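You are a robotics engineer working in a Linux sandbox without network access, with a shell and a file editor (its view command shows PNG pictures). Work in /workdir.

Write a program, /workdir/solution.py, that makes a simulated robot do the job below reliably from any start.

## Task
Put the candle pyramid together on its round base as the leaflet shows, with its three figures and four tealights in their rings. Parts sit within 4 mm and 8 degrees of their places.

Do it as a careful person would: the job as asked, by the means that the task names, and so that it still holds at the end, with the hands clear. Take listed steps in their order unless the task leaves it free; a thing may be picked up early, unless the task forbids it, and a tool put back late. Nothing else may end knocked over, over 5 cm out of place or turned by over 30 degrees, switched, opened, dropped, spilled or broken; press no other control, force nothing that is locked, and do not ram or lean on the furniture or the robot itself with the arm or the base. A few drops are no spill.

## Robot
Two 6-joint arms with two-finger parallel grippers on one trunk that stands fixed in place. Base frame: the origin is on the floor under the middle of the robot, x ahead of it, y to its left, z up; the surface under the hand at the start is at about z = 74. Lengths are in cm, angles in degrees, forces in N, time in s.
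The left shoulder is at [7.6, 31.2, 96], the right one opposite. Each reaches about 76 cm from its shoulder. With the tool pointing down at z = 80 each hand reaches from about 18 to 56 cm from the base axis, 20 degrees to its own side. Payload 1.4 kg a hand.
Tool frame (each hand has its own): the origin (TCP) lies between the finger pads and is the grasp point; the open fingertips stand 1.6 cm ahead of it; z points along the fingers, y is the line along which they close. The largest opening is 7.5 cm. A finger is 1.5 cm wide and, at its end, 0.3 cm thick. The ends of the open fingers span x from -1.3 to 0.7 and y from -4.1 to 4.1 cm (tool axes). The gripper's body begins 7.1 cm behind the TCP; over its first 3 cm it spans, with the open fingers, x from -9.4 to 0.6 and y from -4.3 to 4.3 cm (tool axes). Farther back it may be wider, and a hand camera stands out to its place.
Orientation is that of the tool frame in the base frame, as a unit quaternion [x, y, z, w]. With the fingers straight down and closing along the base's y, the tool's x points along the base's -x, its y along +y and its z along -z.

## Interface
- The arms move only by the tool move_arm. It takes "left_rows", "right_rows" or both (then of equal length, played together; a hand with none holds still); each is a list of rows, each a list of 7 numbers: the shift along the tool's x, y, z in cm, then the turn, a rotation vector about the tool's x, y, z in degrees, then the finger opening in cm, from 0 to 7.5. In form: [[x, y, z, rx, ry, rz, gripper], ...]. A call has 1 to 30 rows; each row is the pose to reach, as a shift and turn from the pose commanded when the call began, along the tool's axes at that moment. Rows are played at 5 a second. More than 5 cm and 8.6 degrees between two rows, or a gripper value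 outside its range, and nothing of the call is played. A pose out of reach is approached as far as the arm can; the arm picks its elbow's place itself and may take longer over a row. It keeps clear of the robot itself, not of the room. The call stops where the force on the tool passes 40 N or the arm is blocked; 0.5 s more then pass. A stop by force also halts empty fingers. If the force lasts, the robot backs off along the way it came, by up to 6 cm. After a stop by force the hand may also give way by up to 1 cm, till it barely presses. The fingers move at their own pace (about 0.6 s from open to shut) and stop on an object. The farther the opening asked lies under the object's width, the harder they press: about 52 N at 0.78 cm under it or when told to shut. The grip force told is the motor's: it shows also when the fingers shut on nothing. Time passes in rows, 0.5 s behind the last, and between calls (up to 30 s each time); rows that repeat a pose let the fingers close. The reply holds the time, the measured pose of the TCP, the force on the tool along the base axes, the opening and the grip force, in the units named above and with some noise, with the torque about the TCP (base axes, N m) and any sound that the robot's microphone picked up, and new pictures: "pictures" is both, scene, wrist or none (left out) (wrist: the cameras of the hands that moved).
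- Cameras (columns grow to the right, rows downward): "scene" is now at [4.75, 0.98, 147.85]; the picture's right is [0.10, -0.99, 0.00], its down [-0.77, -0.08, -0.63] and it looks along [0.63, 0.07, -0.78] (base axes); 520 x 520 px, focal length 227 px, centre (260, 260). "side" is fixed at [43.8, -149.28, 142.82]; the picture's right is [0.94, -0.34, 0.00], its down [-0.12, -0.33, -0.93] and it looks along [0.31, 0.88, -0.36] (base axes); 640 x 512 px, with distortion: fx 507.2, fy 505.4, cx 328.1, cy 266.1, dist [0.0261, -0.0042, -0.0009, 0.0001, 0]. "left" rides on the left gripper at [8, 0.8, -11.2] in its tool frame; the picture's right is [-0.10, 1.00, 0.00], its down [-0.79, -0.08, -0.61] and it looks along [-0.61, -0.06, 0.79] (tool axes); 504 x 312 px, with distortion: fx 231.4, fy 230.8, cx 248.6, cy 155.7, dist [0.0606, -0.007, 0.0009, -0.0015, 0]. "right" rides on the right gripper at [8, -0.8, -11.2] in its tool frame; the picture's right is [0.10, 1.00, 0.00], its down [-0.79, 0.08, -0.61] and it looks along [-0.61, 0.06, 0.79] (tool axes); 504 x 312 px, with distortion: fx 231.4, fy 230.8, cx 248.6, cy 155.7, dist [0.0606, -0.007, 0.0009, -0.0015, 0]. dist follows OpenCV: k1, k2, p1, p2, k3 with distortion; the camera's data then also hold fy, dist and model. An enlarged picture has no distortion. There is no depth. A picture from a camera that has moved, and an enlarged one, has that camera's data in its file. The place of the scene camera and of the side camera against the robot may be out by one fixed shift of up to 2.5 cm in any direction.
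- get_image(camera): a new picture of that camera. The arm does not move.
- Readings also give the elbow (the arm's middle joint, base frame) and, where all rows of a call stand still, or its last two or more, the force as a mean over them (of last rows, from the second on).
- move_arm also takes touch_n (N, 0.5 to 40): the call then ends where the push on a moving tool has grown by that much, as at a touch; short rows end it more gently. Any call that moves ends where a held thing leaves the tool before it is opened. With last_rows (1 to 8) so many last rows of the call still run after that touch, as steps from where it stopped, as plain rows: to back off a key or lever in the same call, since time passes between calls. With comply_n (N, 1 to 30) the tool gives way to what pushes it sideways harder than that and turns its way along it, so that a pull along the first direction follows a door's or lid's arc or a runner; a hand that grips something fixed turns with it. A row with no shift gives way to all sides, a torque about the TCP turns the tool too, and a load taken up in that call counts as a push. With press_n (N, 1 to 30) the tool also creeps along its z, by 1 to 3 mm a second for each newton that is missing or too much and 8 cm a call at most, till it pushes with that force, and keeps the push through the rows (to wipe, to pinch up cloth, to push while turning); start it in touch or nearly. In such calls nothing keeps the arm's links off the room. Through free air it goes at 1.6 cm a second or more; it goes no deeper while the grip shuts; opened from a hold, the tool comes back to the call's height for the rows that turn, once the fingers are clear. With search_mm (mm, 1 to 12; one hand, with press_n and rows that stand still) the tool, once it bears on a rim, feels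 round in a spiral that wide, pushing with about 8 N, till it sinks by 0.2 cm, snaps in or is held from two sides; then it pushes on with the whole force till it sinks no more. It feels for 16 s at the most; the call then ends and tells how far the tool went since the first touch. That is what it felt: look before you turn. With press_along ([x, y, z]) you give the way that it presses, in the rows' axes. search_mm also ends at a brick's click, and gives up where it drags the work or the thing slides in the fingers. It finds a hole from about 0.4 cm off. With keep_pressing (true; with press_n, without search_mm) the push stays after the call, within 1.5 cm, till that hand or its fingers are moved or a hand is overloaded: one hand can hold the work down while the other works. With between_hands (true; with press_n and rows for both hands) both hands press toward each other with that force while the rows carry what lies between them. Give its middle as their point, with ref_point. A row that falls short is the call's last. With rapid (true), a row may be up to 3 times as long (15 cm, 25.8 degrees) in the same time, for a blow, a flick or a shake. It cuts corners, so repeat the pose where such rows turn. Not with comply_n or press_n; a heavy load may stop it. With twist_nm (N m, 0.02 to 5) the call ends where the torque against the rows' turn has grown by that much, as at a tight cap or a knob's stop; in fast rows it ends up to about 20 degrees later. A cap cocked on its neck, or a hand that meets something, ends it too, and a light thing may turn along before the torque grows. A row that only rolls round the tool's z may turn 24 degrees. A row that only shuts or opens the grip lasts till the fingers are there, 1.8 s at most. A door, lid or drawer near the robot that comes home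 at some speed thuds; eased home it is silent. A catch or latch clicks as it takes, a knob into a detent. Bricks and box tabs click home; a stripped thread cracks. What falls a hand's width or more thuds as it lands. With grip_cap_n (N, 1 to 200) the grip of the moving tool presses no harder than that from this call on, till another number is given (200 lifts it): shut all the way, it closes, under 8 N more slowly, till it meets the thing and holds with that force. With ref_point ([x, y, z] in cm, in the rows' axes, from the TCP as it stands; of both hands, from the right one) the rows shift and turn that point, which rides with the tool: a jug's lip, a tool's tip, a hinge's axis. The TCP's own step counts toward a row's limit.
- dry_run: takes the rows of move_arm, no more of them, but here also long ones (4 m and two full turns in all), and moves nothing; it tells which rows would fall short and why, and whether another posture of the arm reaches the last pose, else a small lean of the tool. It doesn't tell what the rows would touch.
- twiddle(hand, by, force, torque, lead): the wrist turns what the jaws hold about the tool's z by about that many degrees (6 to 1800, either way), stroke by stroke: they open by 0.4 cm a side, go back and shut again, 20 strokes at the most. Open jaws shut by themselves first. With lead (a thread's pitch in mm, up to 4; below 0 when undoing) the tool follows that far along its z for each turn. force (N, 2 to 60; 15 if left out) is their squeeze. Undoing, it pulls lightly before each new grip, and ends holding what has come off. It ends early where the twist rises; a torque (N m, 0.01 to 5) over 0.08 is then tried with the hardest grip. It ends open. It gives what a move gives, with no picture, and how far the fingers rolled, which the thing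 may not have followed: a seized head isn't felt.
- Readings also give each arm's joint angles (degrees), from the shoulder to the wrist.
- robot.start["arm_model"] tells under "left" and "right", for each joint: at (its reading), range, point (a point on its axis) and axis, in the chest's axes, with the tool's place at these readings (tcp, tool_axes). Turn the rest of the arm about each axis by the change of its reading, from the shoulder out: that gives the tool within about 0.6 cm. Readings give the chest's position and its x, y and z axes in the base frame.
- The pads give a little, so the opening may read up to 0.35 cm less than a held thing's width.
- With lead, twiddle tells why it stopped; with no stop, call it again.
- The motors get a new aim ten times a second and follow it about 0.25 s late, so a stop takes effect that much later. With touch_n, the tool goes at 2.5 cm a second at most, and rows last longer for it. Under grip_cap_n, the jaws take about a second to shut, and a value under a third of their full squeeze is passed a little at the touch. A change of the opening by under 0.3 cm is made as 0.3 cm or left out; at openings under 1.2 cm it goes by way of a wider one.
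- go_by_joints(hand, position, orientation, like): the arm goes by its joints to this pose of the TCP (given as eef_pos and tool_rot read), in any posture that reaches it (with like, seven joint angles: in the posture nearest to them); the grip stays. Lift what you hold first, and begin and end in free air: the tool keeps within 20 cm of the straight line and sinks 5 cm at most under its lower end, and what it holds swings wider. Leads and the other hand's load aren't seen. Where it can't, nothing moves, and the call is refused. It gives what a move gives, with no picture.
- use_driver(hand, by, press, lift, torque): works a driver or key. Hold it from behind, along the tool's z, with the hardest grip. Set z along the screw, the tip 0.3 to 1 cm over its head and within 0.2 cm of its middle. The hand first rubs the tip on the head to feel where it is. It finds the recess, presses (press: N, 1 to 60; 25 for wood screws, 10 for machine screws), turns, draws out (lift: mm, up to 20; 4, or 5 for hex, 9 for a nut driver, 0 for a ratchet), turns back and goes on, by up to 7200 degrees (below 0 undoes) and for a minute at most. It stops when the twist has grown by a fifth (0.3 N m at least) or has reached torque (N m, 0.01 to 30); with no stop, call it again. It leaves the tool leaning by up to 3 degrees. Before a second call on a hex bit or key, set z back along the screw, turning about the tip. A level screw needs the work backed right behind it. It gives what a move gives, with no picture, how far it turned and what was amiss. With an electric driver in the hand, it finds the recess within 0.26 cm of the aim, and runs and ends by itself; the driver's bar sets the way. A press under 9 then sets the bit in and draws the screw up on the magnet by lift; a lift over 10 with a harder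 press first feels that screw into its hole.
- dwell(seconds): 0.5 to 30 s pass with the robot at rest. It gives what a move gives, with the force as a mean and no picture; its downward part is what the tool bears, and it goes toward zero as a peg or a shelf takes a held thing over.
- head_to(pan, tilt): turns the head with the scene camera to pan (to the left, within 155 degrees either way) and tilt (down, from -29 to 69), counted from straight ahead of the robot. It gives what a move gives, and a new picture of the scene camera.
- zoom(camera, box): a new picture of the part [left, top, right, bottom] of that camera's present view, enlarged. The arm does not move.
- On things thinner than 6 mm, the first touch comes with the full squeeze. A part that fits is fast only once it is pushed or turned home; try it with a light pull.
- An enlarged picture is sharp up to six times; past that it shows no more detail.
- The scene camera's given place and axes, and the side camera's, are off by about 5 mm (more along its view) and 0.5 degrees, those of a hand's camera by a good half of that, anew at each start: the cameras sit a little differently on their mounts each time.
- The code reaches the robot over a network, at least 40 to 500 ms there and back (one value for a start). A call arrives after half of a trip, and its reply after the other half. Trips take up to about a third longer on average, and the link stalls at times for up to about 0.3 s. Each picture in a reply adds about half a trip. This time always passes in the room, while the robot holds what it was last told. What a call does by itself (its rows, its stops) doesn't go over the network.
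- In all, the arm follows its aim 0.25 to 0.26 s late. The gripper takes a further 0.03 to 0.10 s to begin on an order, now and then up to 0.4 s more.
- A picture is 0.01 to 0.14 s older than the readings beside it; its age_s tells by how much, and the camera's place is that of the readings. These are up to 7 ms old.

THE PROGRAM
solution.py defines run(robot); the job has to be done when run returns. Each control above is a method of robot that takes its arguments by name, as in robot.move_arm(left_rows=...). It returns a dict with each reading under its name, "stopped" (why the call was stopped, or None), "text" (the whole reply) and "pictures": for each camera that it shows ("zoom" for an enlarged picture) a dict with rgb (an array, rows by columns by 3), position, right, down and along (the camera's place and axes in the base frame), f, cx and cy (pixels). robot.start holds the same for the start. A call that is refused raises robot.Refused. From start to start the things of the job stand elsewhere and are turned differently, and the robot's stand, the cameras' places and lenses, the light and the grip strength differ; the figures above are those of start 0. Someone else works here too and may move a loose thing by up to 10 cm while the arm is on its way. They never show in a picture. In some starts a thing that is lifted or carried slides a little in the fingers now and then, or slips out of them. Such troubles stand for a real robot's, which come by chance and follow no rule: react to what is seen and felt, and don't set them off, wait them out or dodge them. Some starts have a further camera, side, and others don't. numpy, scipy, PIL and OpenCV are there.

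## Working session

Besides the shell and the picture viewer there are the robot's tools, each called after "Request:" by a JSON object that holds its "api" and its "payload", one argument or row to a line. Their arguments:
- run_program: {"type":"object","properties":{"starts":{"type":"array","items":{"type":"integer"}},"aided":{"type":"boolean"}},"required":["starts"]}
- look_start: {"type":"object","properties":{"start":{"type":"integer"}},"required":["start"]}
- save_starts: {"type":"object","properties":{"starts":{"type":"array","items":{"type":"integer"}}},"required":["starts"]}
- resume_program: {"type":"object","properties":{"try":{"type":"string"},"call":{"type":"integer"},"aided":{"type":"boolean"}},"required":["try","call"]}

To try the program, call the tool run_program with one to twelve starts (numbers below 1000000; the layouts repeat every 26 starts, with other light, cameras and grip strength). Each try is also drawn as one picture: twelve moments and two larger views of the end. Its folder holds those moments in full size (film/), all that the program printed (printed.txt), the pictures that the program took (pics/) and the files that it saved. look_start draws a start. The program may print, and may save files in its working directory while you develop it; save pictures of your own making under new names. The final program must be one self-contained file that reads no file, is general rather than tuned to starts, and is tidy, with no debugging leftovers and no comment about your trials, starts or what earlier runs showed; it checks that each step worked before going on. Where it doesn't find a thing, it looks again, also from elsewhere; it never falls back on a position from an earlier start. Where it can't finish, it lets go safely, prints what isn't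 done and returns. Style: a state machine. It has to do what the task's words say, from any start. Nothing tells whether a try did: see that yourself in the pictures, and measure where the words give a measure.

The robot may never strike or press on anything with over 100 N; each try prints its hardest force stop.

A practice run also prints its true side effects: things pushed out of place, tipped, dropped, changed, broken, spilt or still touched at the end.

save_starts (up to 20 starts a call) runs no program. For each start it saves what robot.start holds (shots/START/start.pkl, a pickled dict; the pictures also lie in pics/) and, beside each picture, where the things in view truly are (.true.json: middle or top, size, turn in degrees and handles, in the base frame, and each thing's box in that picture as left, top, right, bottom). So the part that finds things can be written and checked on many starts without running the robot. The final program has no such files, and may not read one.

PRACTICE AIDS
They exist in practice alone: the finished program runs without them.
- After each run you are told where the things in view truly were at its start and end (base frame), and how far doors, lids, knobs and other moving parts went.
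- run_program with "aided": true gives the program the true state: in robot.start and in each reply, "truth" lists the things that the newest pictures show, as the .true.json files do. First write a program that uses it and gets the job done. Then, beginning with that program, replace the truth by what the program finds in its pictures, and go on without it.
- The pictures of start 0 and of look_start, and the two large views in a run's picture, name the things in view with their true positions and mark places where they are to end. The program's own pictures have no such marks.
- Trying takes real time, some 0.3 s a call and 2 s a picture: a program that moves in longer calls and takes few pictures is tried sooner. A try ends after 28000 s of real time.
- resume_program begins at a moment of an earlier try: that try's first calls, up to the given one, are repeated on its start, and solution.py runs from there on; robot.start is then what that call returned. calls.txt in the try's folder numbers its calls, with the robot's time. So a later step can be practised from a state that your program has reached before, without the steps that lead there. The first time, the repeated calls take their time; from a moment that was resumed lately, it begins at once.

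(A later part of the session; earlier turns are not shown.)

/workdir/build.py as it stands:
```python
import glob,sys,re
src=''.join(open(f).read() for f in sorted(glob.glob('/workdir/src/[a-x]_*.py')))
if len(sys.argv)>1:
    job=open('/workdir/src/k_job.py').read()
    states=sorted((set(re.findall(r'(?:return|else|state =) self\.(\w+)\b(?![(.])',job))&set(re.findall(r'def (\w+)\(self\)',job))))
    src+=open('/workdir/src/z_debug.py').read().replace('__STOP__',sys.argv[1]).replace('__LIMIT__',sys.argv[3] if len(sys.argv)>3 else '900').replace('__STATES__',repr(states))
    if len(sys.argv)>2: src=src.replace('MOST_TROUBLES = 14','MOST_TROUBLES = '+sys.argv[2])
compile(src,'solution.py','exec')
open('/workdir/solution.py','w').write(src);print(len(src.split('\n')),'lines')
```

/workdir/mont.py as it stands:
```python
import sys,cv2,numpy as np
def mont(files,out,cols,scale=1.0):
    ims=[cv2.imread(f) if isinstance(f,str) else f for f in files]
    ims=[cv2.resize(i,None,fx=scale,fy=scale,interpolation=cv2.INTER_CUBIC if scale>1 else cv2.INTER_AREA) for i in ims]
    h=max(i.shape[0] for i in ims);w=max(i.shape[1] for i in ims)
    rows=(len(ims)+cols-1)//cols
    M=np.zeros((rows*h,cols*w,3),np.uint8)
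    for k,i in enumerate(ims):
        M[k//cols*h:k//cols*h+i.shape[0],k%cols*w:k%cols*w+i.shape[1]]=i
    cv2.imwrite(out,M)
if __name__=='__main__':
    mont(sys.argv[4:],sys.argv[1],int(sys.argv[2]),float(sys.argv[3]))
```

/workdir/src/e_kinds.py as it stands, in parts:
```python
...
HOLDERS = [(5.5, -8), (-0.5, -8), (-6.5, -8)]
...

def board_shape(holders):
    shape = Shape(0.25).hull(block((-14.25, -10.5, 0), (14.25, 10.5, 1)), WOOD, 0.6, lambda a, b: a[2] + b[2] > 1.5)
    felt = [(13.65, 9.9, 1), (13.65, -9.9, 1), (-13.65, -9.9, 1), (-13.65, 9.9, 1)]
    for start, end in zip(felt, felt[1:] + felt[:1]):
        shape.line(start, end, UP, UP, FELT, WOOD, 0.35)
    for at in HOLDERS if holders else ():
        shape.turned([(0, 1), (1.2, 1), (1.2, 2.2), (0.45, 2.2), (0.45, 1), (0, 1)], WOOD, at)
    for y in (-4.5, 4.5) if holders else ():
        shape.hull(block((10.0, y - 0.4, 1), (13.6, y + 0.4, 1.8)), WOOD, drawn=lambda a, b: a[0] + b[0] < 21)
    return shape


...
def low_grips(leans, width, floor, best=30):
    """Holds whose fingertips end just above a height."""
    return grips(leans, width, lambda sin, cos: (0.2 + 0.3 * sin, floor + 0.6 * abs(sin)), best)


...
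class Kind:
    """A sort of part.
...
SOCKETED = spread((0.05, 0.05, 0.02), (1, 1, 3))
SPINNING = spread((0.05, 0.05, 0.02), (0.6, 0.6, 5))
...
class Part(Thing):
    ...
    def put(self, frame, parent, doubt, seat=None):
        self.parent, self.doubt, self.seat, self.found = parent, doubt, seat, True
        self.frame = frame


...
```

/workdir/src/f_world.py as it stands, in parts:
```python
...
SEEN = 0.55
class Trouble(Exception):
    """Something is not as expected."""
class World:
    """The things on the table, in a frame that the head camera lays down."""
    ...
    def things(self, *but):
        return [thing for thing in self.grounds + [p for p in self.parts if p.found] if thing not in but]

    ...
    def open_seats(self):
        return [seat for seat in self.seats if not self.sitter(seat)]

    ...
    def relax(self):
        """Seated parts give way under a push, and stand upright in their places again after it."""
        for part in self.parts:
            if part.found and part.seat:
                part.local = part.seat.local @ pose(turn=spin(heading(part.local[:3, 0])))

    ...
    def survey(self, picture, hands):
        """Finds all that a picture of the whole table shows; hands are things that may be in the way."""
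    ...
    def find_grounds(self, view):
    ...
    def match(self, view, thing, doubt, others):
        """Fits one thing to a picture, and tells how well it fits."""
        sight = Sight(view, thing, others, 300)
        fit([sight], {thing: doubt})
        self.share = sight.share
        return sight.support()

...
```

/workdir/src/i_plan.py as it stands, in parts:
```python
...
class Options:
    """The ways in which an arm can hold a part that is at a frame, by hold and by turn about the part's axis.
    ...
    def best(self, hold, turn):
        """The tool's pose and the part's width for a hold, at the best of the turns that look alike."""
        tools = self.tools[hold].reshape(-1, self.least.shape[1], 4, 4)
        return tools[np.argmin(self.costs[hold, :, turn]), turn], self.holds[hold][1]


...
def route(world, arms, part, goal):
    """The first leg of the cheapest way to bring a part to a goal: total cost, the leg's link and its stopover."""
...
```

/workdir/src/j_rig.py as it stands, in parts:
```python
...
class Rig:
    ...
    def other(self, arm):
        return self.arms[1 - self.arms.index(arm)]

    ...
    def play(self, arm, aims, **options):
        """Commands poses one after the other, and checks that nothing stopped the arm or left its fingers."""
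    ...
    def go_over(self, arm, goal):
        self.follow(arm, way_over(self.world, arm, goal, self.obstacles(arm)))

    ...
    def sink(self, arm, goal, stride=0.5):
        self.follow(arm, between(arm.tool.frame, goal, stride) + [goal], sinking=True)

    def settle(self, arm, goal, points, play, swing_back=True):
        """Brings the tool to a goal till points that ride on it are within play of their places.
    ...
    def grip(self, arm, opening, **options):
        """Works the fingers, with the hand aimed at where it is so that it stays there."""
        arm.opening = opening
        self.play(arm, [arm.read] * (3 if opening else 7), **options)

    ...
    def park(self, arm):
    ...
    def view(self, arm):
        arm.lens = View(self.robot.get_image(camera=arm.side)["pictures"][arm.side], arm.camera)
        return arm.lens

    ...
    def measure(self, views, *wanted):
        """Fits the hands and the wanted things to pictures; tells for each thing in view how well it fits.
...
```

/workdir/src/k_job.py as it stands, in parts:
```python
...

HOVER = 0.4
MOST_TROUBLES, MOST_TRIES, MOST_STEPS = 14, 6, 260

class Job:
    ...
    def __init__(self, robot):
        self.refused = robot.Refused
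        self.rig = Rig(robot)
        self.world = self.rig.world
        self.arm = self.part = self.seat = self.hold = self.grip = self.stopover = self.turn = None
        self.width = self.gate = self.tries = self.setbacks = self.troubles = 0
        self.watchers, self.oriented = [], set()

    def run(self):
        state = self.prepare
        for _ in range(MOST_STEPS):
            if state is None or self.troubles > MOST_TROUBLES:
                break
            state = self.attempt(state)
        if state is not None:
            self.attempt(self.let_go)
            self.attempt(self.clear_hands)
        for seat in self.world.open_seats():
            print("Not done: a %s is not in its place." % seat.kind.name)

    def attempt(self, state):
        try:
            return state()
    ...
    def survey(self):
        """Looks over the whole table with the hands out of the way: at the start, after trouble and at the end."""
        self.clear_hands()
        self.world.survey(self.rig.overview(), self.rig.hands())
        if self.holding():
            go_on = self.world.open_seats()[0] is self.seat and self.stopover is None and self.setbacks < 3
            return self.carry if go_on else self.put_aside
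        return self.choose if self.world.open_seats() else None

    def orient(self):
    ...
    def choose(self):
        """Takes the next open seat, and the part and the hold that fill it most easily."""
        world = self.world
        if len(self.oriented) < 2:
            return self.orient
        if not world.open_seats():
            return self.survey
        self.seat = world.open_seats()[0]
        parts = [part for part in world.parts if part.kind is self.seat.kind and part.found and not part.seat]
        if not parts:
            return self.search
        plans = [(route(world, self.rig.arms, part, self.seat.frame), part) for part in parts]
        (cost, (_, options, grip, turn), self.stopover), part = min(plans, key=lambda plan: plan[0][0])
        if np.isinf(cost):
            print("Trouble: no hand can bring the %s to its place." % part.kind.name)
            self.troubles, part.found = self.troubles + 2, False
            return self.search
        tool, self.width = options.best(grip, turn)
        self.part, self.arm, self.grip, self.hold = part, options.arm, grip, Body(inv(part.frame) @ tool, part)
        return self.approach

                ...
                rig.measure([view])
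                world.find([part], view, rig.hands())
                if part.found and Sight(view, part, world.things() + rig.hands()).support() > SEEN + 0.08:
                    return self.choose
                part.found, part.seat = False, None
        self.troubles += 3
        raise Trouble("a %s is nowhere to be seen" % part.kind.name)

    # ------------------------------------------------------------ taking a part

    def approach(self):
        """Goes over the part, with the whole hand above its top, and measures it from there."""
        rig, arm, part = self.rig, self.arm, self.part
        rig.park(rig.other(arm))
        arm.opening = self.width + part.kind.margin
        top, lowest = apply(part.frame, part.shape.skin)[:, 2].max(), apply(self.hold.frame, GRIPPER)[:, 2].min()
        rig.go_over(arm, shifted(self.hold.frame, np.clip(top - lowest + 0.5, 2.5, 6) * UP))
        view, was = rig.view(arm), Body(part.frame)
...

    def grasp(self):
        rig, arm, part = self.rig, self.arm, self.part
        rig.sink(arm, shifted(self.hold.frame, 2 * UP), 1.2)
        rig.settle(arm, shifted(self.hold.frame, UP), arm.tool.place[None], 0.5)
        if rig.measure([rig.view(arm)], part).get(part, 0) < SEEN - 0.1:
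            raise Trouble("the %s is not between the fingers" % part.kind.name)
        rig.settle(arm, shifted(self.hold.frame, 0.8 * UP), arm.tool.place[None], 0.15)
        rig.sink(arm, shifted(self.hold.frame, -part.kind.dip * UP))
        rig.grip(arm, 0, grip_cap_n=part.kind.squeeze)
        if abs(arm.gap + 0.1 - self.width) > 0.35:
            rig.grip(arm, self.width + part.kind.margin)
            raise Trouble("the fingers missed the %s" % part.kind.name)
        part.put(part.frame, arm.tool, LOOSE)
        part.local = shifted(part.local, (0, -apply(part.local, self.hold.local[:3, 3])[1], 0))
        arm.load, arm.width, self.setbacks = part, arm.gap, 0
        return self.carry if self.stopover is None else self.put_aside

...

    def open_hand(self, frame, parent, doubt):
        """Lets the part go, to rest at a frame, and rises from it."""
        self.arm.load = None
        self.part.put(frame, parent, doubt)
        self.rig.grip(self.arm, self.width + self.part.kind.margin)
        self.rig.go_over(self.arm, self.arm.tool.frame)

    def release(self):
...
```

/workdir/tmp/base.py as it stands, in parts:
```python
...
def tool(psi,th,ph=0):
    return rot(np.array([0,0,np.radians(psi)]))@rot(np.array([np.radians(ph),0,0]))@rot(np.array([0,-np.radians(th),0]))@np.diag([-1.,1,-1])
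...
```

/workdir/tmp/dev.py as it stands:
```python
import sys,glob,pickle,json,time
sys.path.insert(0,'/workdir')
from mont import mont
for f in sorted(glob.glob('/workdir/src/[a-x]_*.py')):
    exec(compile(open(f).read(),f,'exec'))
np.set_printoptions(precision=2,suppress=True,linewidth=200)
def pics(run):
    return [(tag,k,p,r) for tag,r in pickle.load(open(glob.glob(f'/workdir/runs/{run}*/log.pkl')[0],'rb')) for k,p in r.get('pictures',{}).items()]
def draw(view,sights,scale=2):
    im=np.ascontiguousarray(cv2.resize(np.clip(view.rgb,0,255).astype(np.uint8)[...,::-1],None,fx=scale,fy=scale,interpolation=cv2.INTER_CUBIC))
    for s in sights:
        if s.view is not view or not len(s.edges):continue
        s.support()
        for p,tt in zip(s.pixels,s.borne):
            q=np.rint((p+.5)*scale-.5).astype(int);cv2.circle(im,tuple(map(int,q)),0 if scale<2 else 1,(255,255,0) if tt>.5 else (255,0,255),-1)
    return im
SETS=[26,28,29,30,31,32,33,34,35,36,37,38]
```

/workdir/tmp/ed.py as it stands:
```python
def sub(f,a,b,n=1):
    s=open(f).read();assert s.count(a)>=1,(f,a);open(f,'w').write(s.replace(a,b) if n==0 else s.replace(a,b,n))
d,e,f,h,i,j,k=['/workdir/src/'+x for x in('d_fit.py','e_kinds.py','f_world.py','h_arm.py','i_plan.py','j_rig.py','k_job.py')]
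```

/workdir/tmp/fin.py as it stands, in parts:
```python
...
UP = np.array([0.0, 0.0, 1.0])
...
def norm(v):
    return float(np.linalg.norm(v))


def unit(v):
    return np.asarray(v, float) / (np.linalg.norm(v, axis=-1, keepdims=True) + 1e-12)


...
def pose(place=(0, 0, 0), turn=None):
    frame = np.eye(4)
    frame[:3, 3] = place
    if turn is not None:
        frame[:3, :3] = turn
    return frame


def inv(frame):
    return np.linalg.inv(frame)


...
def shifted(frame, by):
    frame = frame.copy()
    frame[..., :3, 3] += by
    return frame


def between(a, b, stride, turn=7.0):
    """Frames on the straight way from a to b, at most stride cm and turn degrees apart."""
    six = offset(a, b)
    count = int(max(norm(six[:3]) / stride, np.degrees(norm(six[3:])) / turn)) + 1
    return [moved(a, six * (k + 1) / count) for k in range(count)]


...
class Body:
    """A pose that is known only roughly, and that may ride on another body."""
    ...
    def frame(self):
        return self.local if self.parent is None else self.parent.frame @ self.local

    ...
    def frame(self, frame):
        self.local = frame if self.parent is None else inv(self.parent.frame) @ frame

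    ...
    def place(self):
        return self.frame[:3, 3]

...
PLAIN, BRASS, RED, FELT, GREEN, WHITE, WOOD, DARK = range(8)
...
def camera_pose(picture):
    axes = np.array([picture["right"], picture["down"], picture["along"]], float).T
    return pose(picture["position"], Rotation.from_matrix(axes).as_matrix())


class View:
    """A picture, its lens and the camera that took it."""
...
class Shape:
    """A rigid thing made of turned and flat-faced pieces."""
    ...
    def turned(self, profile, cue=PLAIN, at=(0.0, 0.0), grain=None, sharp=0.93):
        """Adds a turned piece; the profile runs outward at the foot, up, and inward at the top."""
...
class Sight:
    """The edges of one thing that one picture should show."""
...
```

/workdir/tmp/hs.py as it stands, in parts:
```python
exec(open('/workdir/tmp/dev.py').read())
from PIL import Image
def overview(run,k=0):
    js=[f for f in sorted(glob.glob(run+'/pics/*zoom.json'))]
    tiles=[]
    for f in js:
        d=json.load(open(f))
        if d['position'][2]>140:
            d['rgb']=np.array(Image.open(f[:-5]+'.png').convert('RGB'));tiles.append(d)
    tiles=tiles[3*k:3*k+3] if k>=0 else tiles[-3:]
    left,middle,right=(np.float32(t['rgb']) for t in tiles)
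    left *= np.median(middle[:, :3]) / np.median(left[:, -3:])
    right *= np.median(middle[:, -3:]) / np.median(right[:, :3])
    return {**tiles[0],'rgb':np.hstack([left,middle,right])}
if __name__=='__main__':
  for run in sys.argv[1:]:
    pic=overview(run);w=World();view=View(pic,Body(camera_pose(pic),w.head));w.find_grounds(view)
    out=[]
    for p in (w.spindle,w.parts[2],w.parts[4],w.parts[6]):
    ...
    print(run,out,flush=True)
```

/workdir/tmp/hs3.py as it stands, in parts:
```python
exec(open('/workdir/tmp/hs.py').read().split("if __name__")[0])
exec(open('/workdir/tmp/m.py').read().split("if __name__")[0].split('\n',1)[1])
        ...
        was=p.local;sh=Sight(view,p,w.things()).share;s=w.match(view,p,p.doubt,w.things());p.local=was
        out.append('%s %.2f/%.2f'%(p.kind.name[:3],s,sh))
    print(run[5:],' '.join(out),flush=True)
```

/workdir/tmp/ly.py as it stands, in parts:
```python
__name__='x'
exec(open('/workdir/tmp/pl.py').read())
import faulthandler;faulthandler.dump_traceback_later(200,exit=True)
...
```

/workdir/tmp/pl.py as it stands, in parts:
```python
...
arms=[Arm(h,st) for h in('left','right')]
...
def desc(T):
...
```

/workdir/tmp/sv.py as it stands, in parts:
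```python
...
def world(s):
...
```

```bash
cd /workdir
ls runs/021_start18/pics/*.png | tail -75 | xargs -n1 basename | tr '\n' ' '; cat tmp/pl.py
```

```text
449_zoom.png 452_zoom.png 453_zoom.png 457_left.png 460_left.png 467_left.png 470_right.png 476_zoom.png 477_zoom.png 488_zoom.png 489_zoom.png 491_zoom.png 492_zoom.png 495_zoom.png 496_zoom.png 499_left.png 502_left.png 507_left.png 511_right.png 514_zoom.png 515_zoom.png 517_zoom.png 518_zoom.png 521_zoom.png 522_zoom.png 525_left.png 529_left.png 538_left.png 541_right.png 543_zoom.png 544_zoom.png 547_zoom.png 548_zoom.png 551_zoom.png 552_zoom.png 555_zoom.png 556_zoom.png 559_left.png 566_left.png 571_left.png 574_right.png 578_zoom.png 579_zoom.png 582_zoom.png 583_zoom.png 587_zoom.png 588_zoom.png 594_zoom.png 595_zoom.png 597_zoom.png 598_zoom.png 601_zoom.png 602_zoom.png 605_right.png 609_right.png 614_right.png 617_left.png 623_zoom.png 624_zoom.png 629_scene.png 630_zoom.png 631_zoom.png 632_zoom.png 635_right.png 638_left.png 646_zoom.png 647_zoom.png 650_zoom.png 651_zoom.png 654_zoom.png 655_zoom.png 659_scene.png 660_zoom.png 661_zoom.png 662_zoom.png exec(open('/workdir/tmp/dev.py').read())
def load(s):
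    w=World();G,Pp,w.head.frame=pickle.load(open(f'/workdir/tmp/w{s}.pkl','rb'));w.known=True
    for g,f in zip(w.grounds,G):g.frame=f
    for p,(f,k) in zip(w.parts,Pp):p.put(f,None,STANDING if angle(p.axis)<1 else LOOSE)
    return w
st=pickle.load(open('/workdir/shots/3/start.pkl','rb'))
arms=[Arm(h,st) for h in('left','right')]
for a in arms:a.camera.local=inv(a.read)@camera_pose(st['pictures'][a.side])
def desc(T):
    z=T[:3,2];x=T[:3,0];h=heading(np.cross(T[:3,1],UP));return f'{h:.0f}/{np.degrees(np.arctan2(z@spin(h)[:,0],-z[2])):.0f}'
if __name__=='__main__':
  print(len(GRIPPER))
  for s in map(int,sys.argv[1:]) if sys.argv[1:] else SETS:
    w=load(s);out=f'{s} y0={w.base.place[1]:.0f} ';t0=time.time()
    for seat in w.seats:
        c=[(route(w,arms,p,seat.frame),p) for p in w.parts if p.kind is seat.kind and not p.seat]
        (cost,leg,stop),p=min(c,key=lambda c:c[0][0])
        out+=f'|{seat.kind.name[:3]} {cost:.0f}'
        if leg[1]:
            T,wd=leg[1].best(*leg[2:]);out+=f' {leg[1].arm.side[0]}{desc(T)}'
            if stop is None:
                o=Options(w,leg[1].arm,p,seat.frame,p.kind.holds);T2=o.best(*leg[2:])[0];out+='>'+desc(T2).split('/')[0]
            else: out+='>S'
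        p.put(seat.frame,seat.parent,SOCKETED,seat)
    print(out,f't={time.time()-t0:.0f}',flush=True)
```

View /workdir/runs/021_start19/film.png

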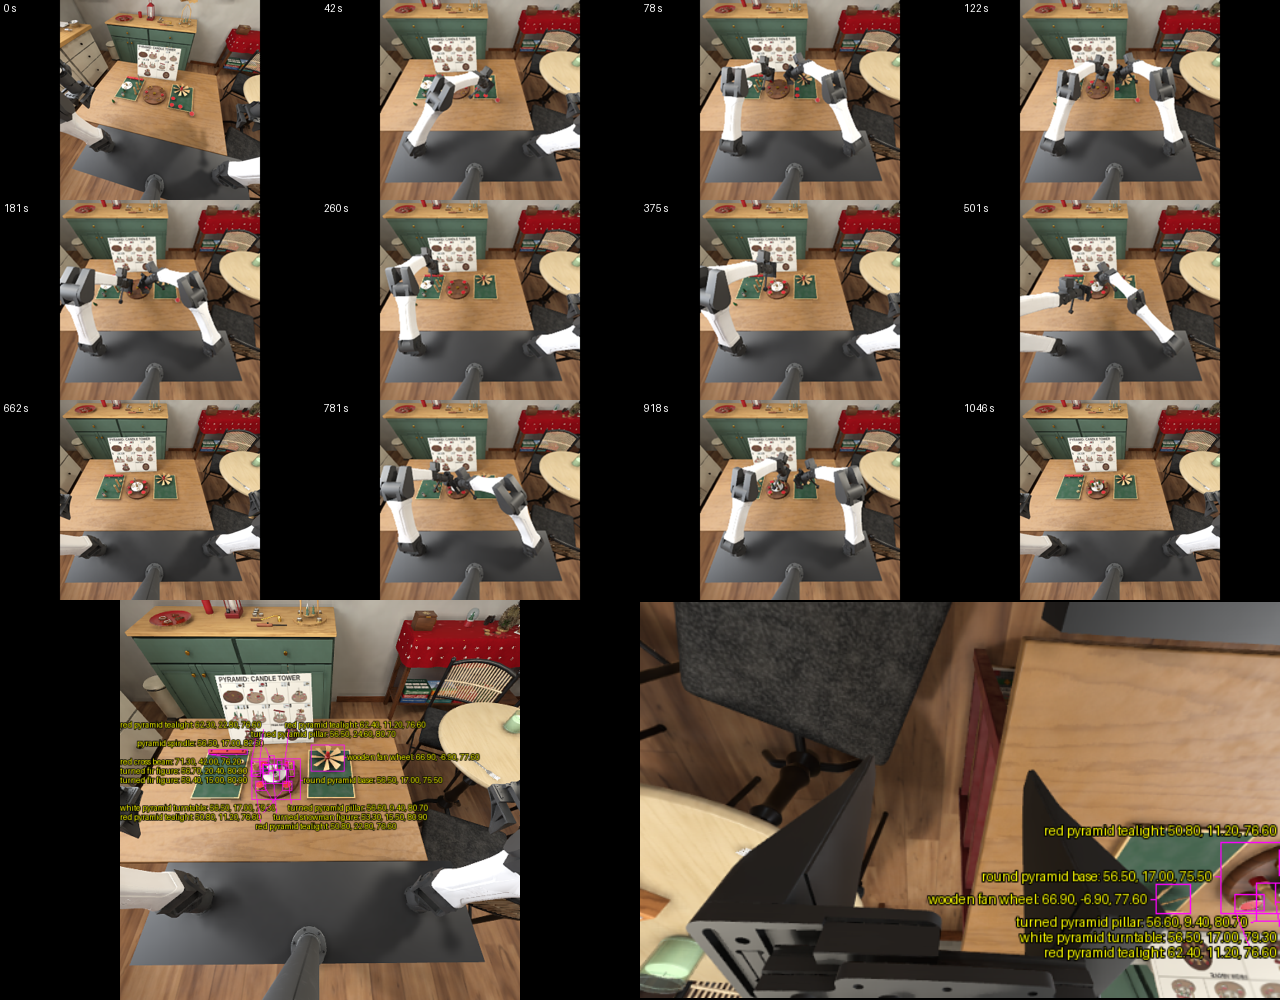

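```bash
cd /workdir/runs/021_start18/pics && python /workdir/mont.py /workdir/tmp/o.png 4 0.75 452_zoom.png 453_zoom.png 495_zoom.png 496_zoom.png 521_zoom.png 522_zoom.png 538_left.png 541_right.png 555_zoom.png 556_zoom.png 571_left.png 574_right.png 587_zoom.png 588_zoom.png 601_zoom.png 602_zoom.png 614_right.png 617_left.png 623_zoom.png 624_zoom.png && python /workdir/mont.py /workdir/tmp/o2.png 2 1.3 631_zoom.png 661_zoom.png
```

```text
(no output)
```

View /workdir/tmp/o.png

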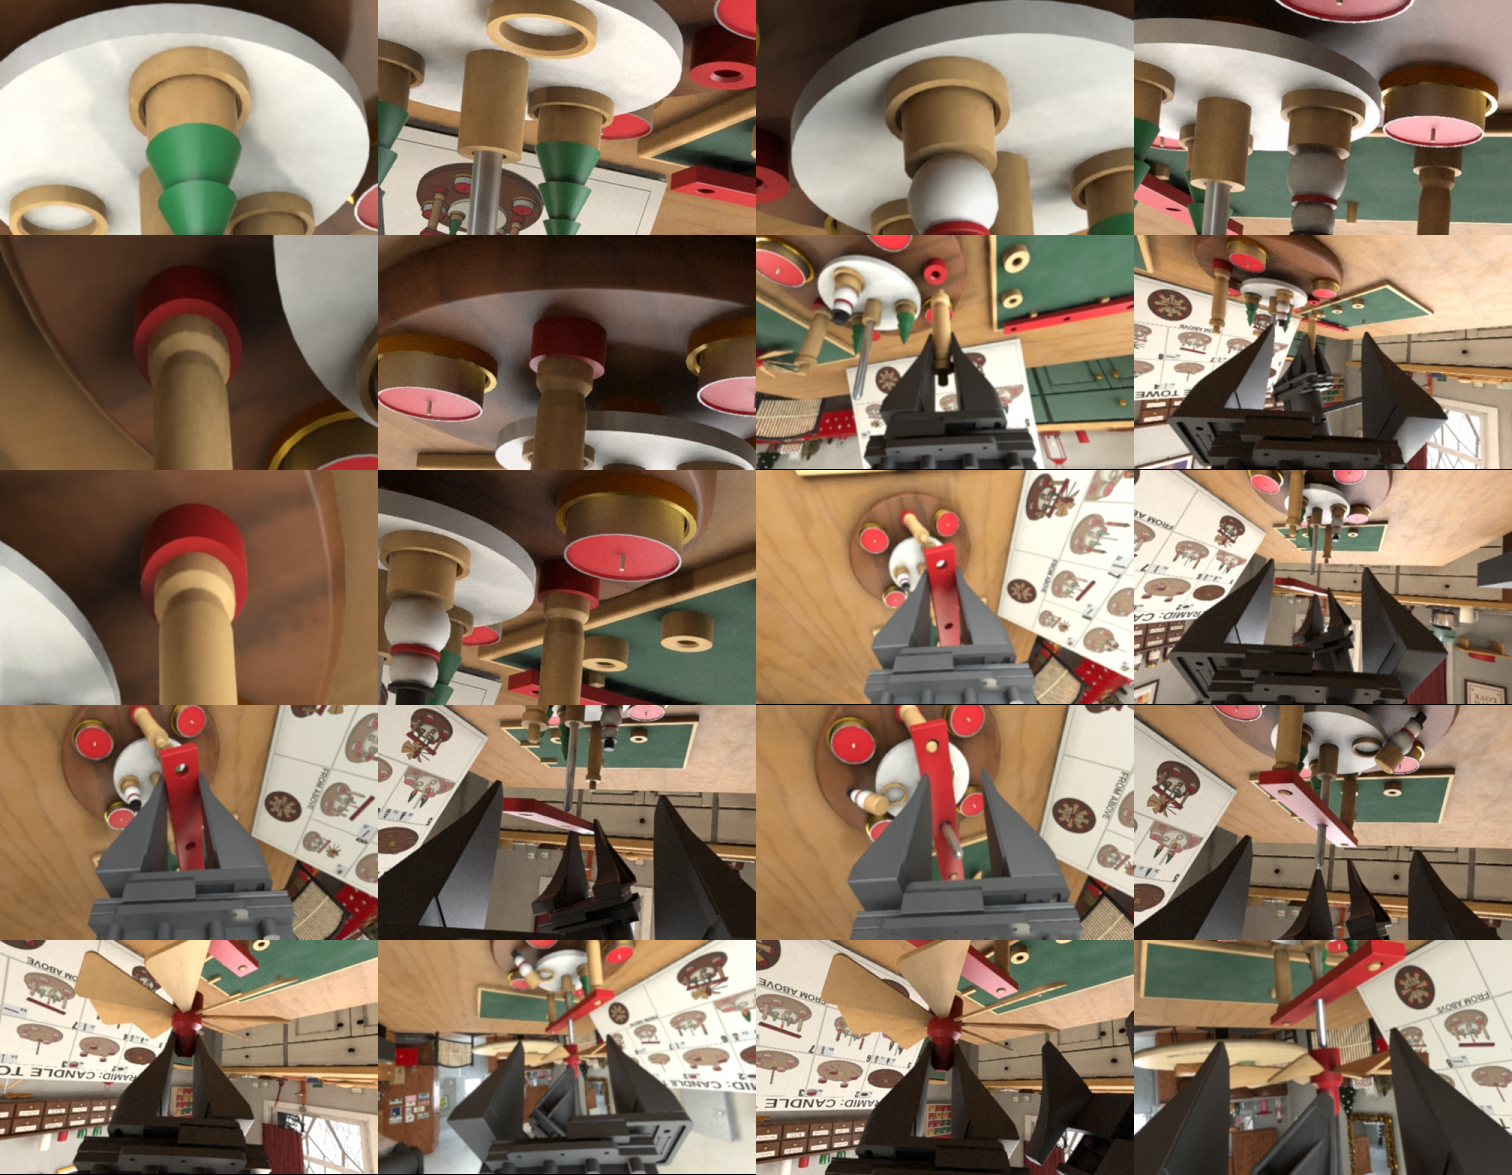

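View /workdir/tmp/o2.png

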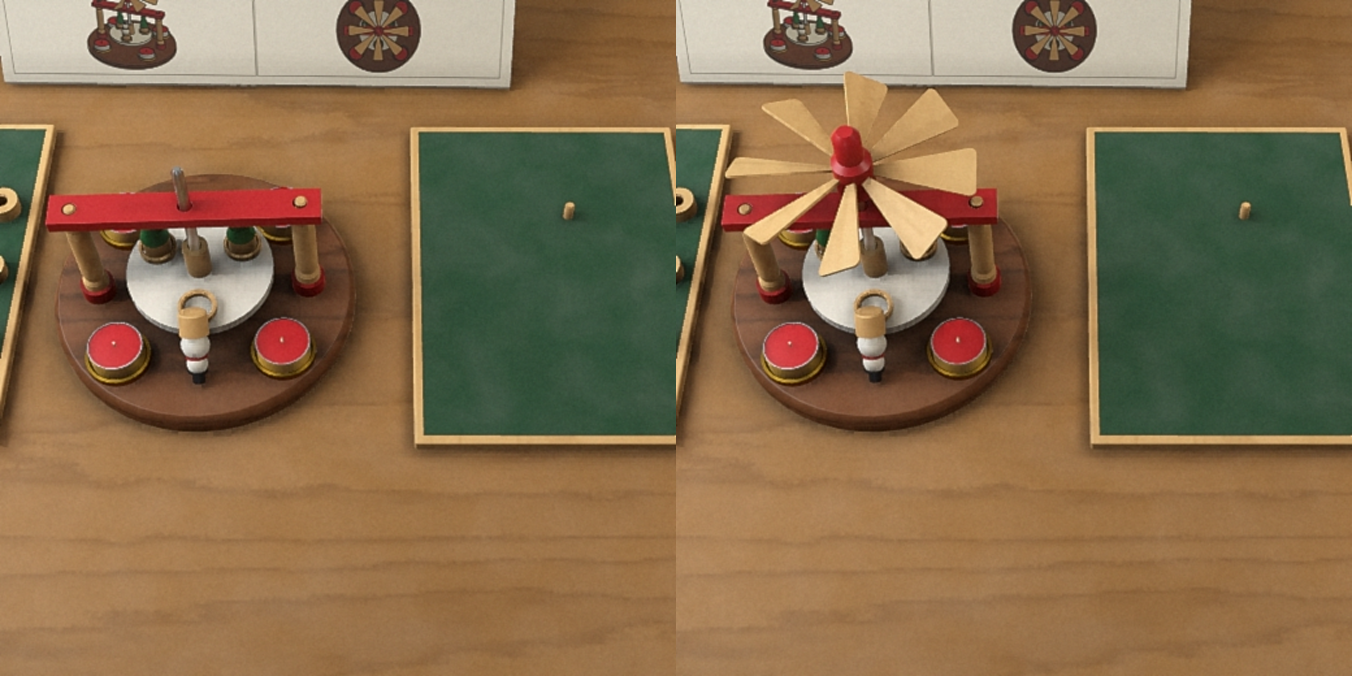

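```bash
cd /workdir/runs/021_start18/pics && python /workdir/mont.py /workdir/tmp/o.png 2 1.4 582_zoom.png 583_zoom.png 587_zoom.png 588_zoom.png 594_zoom.png 595_zoom.png 597_zoom.png 598_zoom.png; sed -n '510,560p' ../calls.txt | tr '\n' ';'; cat 588_zoom.json; cat 587_zoom.json; cat 594_zoom.json; cat 597_zoom.json; cat 582_zoom.json
```

```text
510 938.5 s move_arm;511 940.3 s move_arm;512 942.2 s move_arm;513 944.0 s move_arm;514 944.2 s get_image;515 946.2 s move_arm;516 947.4 s move_arm;517 949.5 s move_arm;518 954.1 s move_arm;519 954.3 s get_image;520 955.6 s move_arm;521 962.5 s move_arm;522 962.6 s get_image;523 964.8 s move_arm;524 966.6 s move_arm;525 968.5 s move_arm;526 968.6 s zoom;527 968.8 s zoom;528 971.3 s move_arm;529 973.2 s move_arm;530 973.4 s zoom;531 973.6 s zoom;532 976.0 s move_arm;533 977.9 s move_arm;534 979.7 s move_arm;535 979.9 s zoom;536 980.1 s zoom;537 982.8 s move_arm;538 984.2 s move_arm;539 986.1 s move_arm;540 987.9 s move_arm;541 988.1 s zoom;542 988.3 s zoom;543 991.1 s move_arm;544 991.3 s zoom;545 991.5 s zoom;546 993.4 s move_arm;547 995.1 s move_arm;548 995.2 s zoom;549 995.5 s zoom;550 1002.0 s move_arm;551 1005.4 s move_arm;552 1005.5 s get_image;553 1006.9 s move_arm;554 1008.8 s move_arm;555 1010.7 s move_arm;556 1010.8 s get_image;557 1012.8 s move_arm;558 1014.1 s move_arm;559 1016.1 s move_arm;560 1021.0 s move_arm;{"position": [44.21, -13.21, 93.02], "right": [-0.9695, 0.2261, -0.0945], "down": [-0.0869, 0.0435, 0.9953], "along": [0.2292, 0.9731, -0.0225], "f": 404.5, "cx": 272.8, "cy": 166.1, "age_s": 0.079}{"position": [48.54, 26.75, 101.56], "right": [0.9382, -0.0408, 0.3435], "down": [-0.2376, -0.7977, 0.5542], "along": [0.2514, -0.6016, -0.7582], "f": 287.5, "cx": 243.4, "cy": 122.9, "age_s": 0.091}{"position":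 [48.55, 26.79, 97.85], "right": [0.9385, -0.0412, 0.3429], "down": [-0.2375, -0.7978, 0.5542], "along": [0.2507, -0.6016, -0.7585], "f": 287.5, "cx": 242.8, "cy": 122.9, "age_s": 0.079}{"position": [48.74, 26.56, 96.51], "right": [0.9351, -0.0446, 0.3514], "down": [-0.2436, -0.8014, 0.5464], "along": [0.2572, -0.5965, -0.7602], "f": 289.8, "cx": 243.3, "cy": 121.4, "age_s": 0.077}{"position": [48.25, 26.59, 101.47], "right": [0.9337, -0.0428, 0.3555], "down": [-0.2435, -0.8036, 0.543], "along": [0.2624, -0.5937, -0.7608], "f": 288.6, "cx": 243.3, "cy": 122.2, "age_s": 0.067}
```

View /workdir/tmp/o.png

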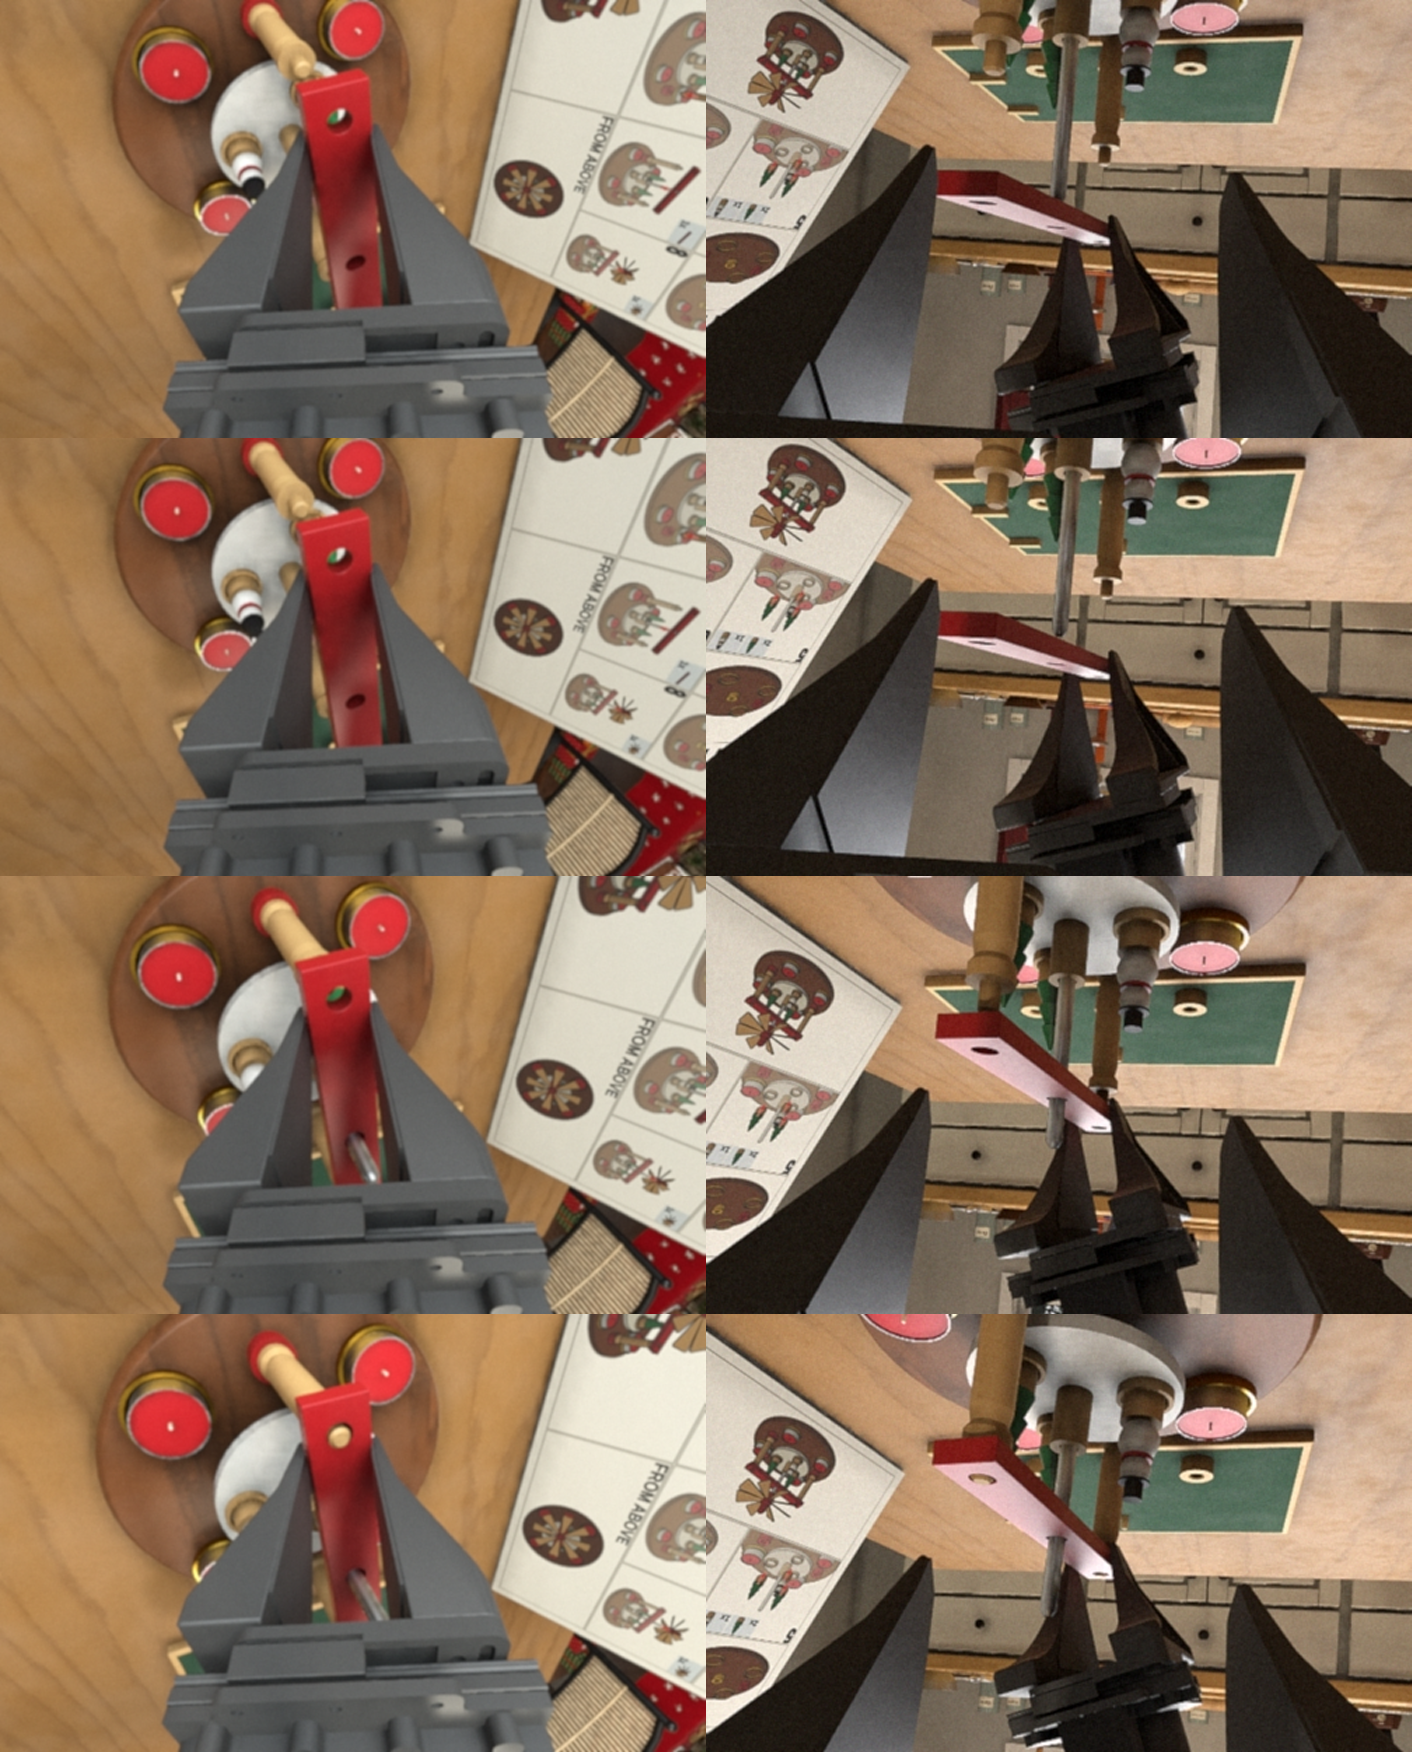

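```bash
cd /workdir && python - <<'EOF'
exec(open('/workdir/tmp/ed.py').read())
# kit
sub(e,'''def board_shape(holders):''','''def holder_shape():
    return Shape().turned([(0, 0), (1.2, 0), (1.2, 1.2), (0, 1.2)], WOOD)


def board_shape(holders):''')
sub(e,'''fold=8)
''','''fold=8)
HOLDER = Kind("holder", holder_shape(), low_grips((25, 35, 45), 2.4, 0.25), margin=1.6)
''')
# job
sub(k,'''HOVER = 0.4
''','''HOVER, DRAW = 0.4, 6.5
''')
sub(k,'''self.grip = self.stopover = self.turn = None
''','''self.grip = self.stopover = self.turn = self.board_home = None
''')
sub(k,'''        for seat in self.world.open_seats():
            print("Not done: a %s is not in its place." % seat.kind.name)
''','''        for seat in self.world.open_seats():
            print("Not done: a %s is not in its place." % seat.kind.name)
        if self.board_home is not None:
            print("Not done: the board is not back in its place.")
''')
sub(k,'''        return self.choose if self.world.open_seats() else None
''','''        if self.world.open_seats():
            return self.choose
        return None if self.board_home is None else self.slide_board
''')
sub(k,'''        if not world.open_seats():
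            return self.survey
''','''        if not world.open_seats():
            return self.survey if self.board_home is None else self.slide_board
''')
sub(k,'''        if np.isinf(cost):
            print(''','''        if np.isinf(cost) and part.parent is world.boards[0] and self.board_home is None:
            return self.slide_board
        if np.isinf(cost):
            print(''')
sub(k,'''    # ------------------------------------------------------------ taking a part
''','''    def slide_board(self):
        """Draws the left board nearer, by an empty holder, to reach what lies on it; in the end, slides it back."""
        rig, arm, board = self.rig, self.rig.arms[0], self.world.boards[0]
        self.arm, self.part, home = arm, None, self.board_home
        frames = [board.frame @ pose((*at, 1)) for at in HOLDERS]
        options = min((Options(self.world, arm, Part(HOLDER), frame, HOLDER.holds) for frame in frames),
                      key=lambda options: options.least.min())
        if np.isinf(options.least.min()):
            raise Trouble("no holder of the board is free to be gripped")
        tool, self.width = options.best(np.argmin(options.least), 0)
        self.hold = Body(inv(board.frame) @ tool, board)
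        rig.park(rig.other(arm))
        arm.opening = self.width + HOLDER.margin
        rig.go_over(arm, shifted(tool, 3 * UP))
        if rig.measure([rig.view(arm)], board).get(board, 0) < SEEN - 0.1:
            raise Trouble("the board is not where it was")
        rig.sink(arm, shifted(self.hold.frame, 2 * UP), 1.2)
        self.close_on(HOLDER)
        was, start = board.place, arm.tool.place
        shift = (-DRAW, 0, 0) if home is None else (home - was) * (1, 1, 0)
        self.board_home = was if home is None else home
        try:
            rig.play(arm, between(arm.aim, shifted(arm.aim, shift), 0.5))
        finally:
            board.frame = shifted(board.frame, (arm.tool.place - start) * (1, 1, 0))
            self.withdraw(HOLDER)
        if norm(board.place - self.board_home) < 2:
            self.board_home = None
        return self.survey

    # ------------------------------------------------------------ taking a part
''')
sub(k,'''    def grasp(self):
''','''    def close_on(self, kind):
        """Sinks onto the hold and shuts the fingers; their gap tells whether they have met it."""
        rig, arm = self.rig, self.arm
        rig.settle(arm, shifted(self.hold.frame, 0.8 * UP), arm.tool.place[None], 0.15)
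        rig.sink(arm, shifted(self.hold.frame, -kind.dip * UP))
        rig.grip(arm, 0, grip_cap_n=kind.squeeze)
        if abs(arm.gap + 0.1 - self.width) > 0.35:
            rig.grip(arm, self.width + kind.margin)
            raise Trouble("the fingers missed the %s" % kind.name)

    def grasp(self):
''')
sub(k,'''        rig.settle(arm, shifted(self.hold.frame, 0.8 * UP), arm.tool.place[None], 0.15)
        rig.sink(arm, shifted(self.hold.frame, -part.kind.dip * UP))
        rig.grip(arm, 0, grip_cap_n=part.kind.squeeze)
        if abs(arm.gap + 0.1 - self.width) > 0.35:
            rig.grip(arm, self.width + part.kind.margin)
            raise Trouble("the fingers missed the %s" % part.kind.name)
''','''        self.close_on(part.kind)
''')
sub(k,'''    def open_hand(self, frame, parent, doubt):
        """Lets the part go, to rest at a frame, and rises from it."""
        self.arm.load = None
        self.part.put(frame, parent, doubt)
        self.rig.grip(self.arm, self.width + self.part.kind.margin)
        self.rig.go_over(self.arm, self.arm.tool.frame)
''','''    def withdraw(self, kind):
        """Opens the fingers and rises; a rolled hand opens wider and backs out aslant, lest its lower finger hook the part."""
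        rig, arm = self.rig, self.arm
        across = arm.tool.frame[:3, 1]
        rolled = abs(across[2]) > 0.2
        rig.grip(arm, self.width + kind.margin + 0.9 * rolled)
        if rolled:
            rig.play(arm, between(arm.aim, shifted(arm.aim, 2.5 * unit(UP - across[2] * across)), 0.5))
        rig.go_over(arm, arm.tool.frame)

    def open_hand(self, frame, parent, doubt):
        """Lets the part go, to rest at a frame."""
        self.arm.load = None
        self.part.put(frame, parent, doubt)
        self.withdraw(self.part.kind)
''')
EOF
python build.py
cat > tmp/p19.py <<'EOF'
exec(open('/workdir/tmp/hs.py').read().split("if __name__")[0])
exec(open('/workdir/tmp/pl.py').read().split("if __name__")[0].split('\n',1)[1])
run=sys.argv[1];pic=overview(run);w=World();w.survey(pic,[])
true=np.array(eval(sys.argv[2]));print('base',w.base.place,[p.kind.name for p in w.parts if not p.found])
for a in arms:a.error[12:14]=w.base.place[:2]-true
for seat in w.seats:
    for again in (0,1):
        c=[(route(w,arms,p,seat.frame),p) for p in w.parts if p.kind is seat.kind and not p.seat]
        (cost,leg,stop),p=min(c,key=lambda c:c[0][0])
        print(seat.kind.name,round(cost,1),leg[1] and (leg[1].arm.side,leg[2],desc(leg[1].best(*leg[2:])[0]),stop is not None),flush=True)
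        if np.isfinite(cost):break
        b=w.boards[0]
        for at in HOLDERS:
            o=Options(w,arms[0],Part(HOLDER),b.frame@pose((*at,1)),HOLDER.holds);print('  holder',o.least.ravel(),desc(o.best(np.argmin(o.least),0)[0]))
        b.frame=shifted(b.frame,(-DRAW,0,0))
    p.put(seat.frame,seat.parent,SOCKETED,seat)
for at in HOLDERS:
    o=Options(w,arms[0],Part(HOLDER),w.boards[0].frame@pose((*at,1)),HOLDER.holds);print('  holder',o.least.ravel(),desc(o.best(np.argmin(o.least),0)[0]))
EOF
cat > tmp/c18.py <<'EOF'
exec(open('/workdir/tmp/hs.py').read().split("if __name__")[0])
for run in sys.argv[1:]:
    w=World();pic=overview(run);w.find_grounds(View(pic,Body(camera_pose(pic),w.head)))
    for seat in w.seats:
        p=next(p for p in w.parts if p.kind is seat.kind and not p.seat);p.put(seat.frame,seat.parent,SPINNING if p.kind.fold>2 else SOCKETED,seat)
    pic=overview(run,-1);view=View(pic,Body(camera_pose(pic),w.head));w.find_grounds(view)
    for p in (w.turntable,w.parts[5]):w.match(view,p,p.doubt,w.things())
    w.relax();out=[]
    for p in w.parts[-3:]:
        was=p.local;sh=Sight(view,p,w.things()).share;s=w.match(view,p,p.doubt,w.things());p.local=was
        out.append('%s %.2f/%.2f'%(p.kind.name[:3],s,sh))
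    print(run[5:],' '.join(out),flush=True)
EOF
export OMP_NUM_THREADS=1; (timeout 200 python tmp/c18.py runs/021_start18 runs/021_start17 runs/021_start20 runs/020_start* > tmp/c18.txt 2>&1 &) ; timeout 200 python tmp/p19.py runs/021_start19 "(56.5,17)"; cat tmp/c18.txt
```

```text
1855 lines
base [56.82 19.91 74.  ] []
tealight 1.2 ('left', np.int64(2), '-30/30', False)
tealight 1.2 ('left', np.int64(2), '-37/30', False)
tealight 1.2 ('left', np.int64(2), '-45/30', False)
tealight 1.3 ('left', np.int64(2), '-30/46', False)
spindle 1.4 ('left', np.int64(1), '8/35', False)
turntable 1.1 ('left', np.int64(1), '-7/45', False)
fir 12.0 ('left', np.int64(2), '30/39', True)
fir 2.7 ('left', np.int64(4), '-60/50', False)
snowman 1.5 ('left', np.int64(2), '23/39', False)
pillar 1.5 ('left', np.int64(7), '8/25', False)
pillar 1.5 ('left', np.int64(7), '0/25', False)
cross beam inf None
  holder [2.65 1.01 1.17] 0/35
  holder [1.02 1.01 1.17] 8/35
  holder [1.02 1.01 1.17] 8/35
cross beam 5.7 ('left', np.int64(7), '-90/0', False)
fan wheel 9.9 ('right', np.int64(3), '18/45', True)
  holder [1.02 1.02 1.17] -7/35
  holder [1.02 1.01 1.17] 8/35
  holder [1.02 1.01 1.17] 8/35
021_start18 sno 0.27/0.49 fir 0.58/0.03 fir 0.49/0.16
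021_start17 sno 0.68/0.44 fir 0.56/0.20 fir 0.63/0.35
021_start20 sno 0.69/0.48 fir 0.57/0.24 fir 0.61/0.29
020_start13 sno 0.56/0.39 fir 0.63/0.23 fir 0.57/0.29
020_start14 sno 0.60/0.47 fir 0.46/0.20 fir 0.58/0.27
020_start15 sno 0.64/0.49 fir 0.45/0.21 fir 0.57/0.24
020_start16 sno 0.73/0.44 fir 0.59/0.26 fir 0.65/0.40
```

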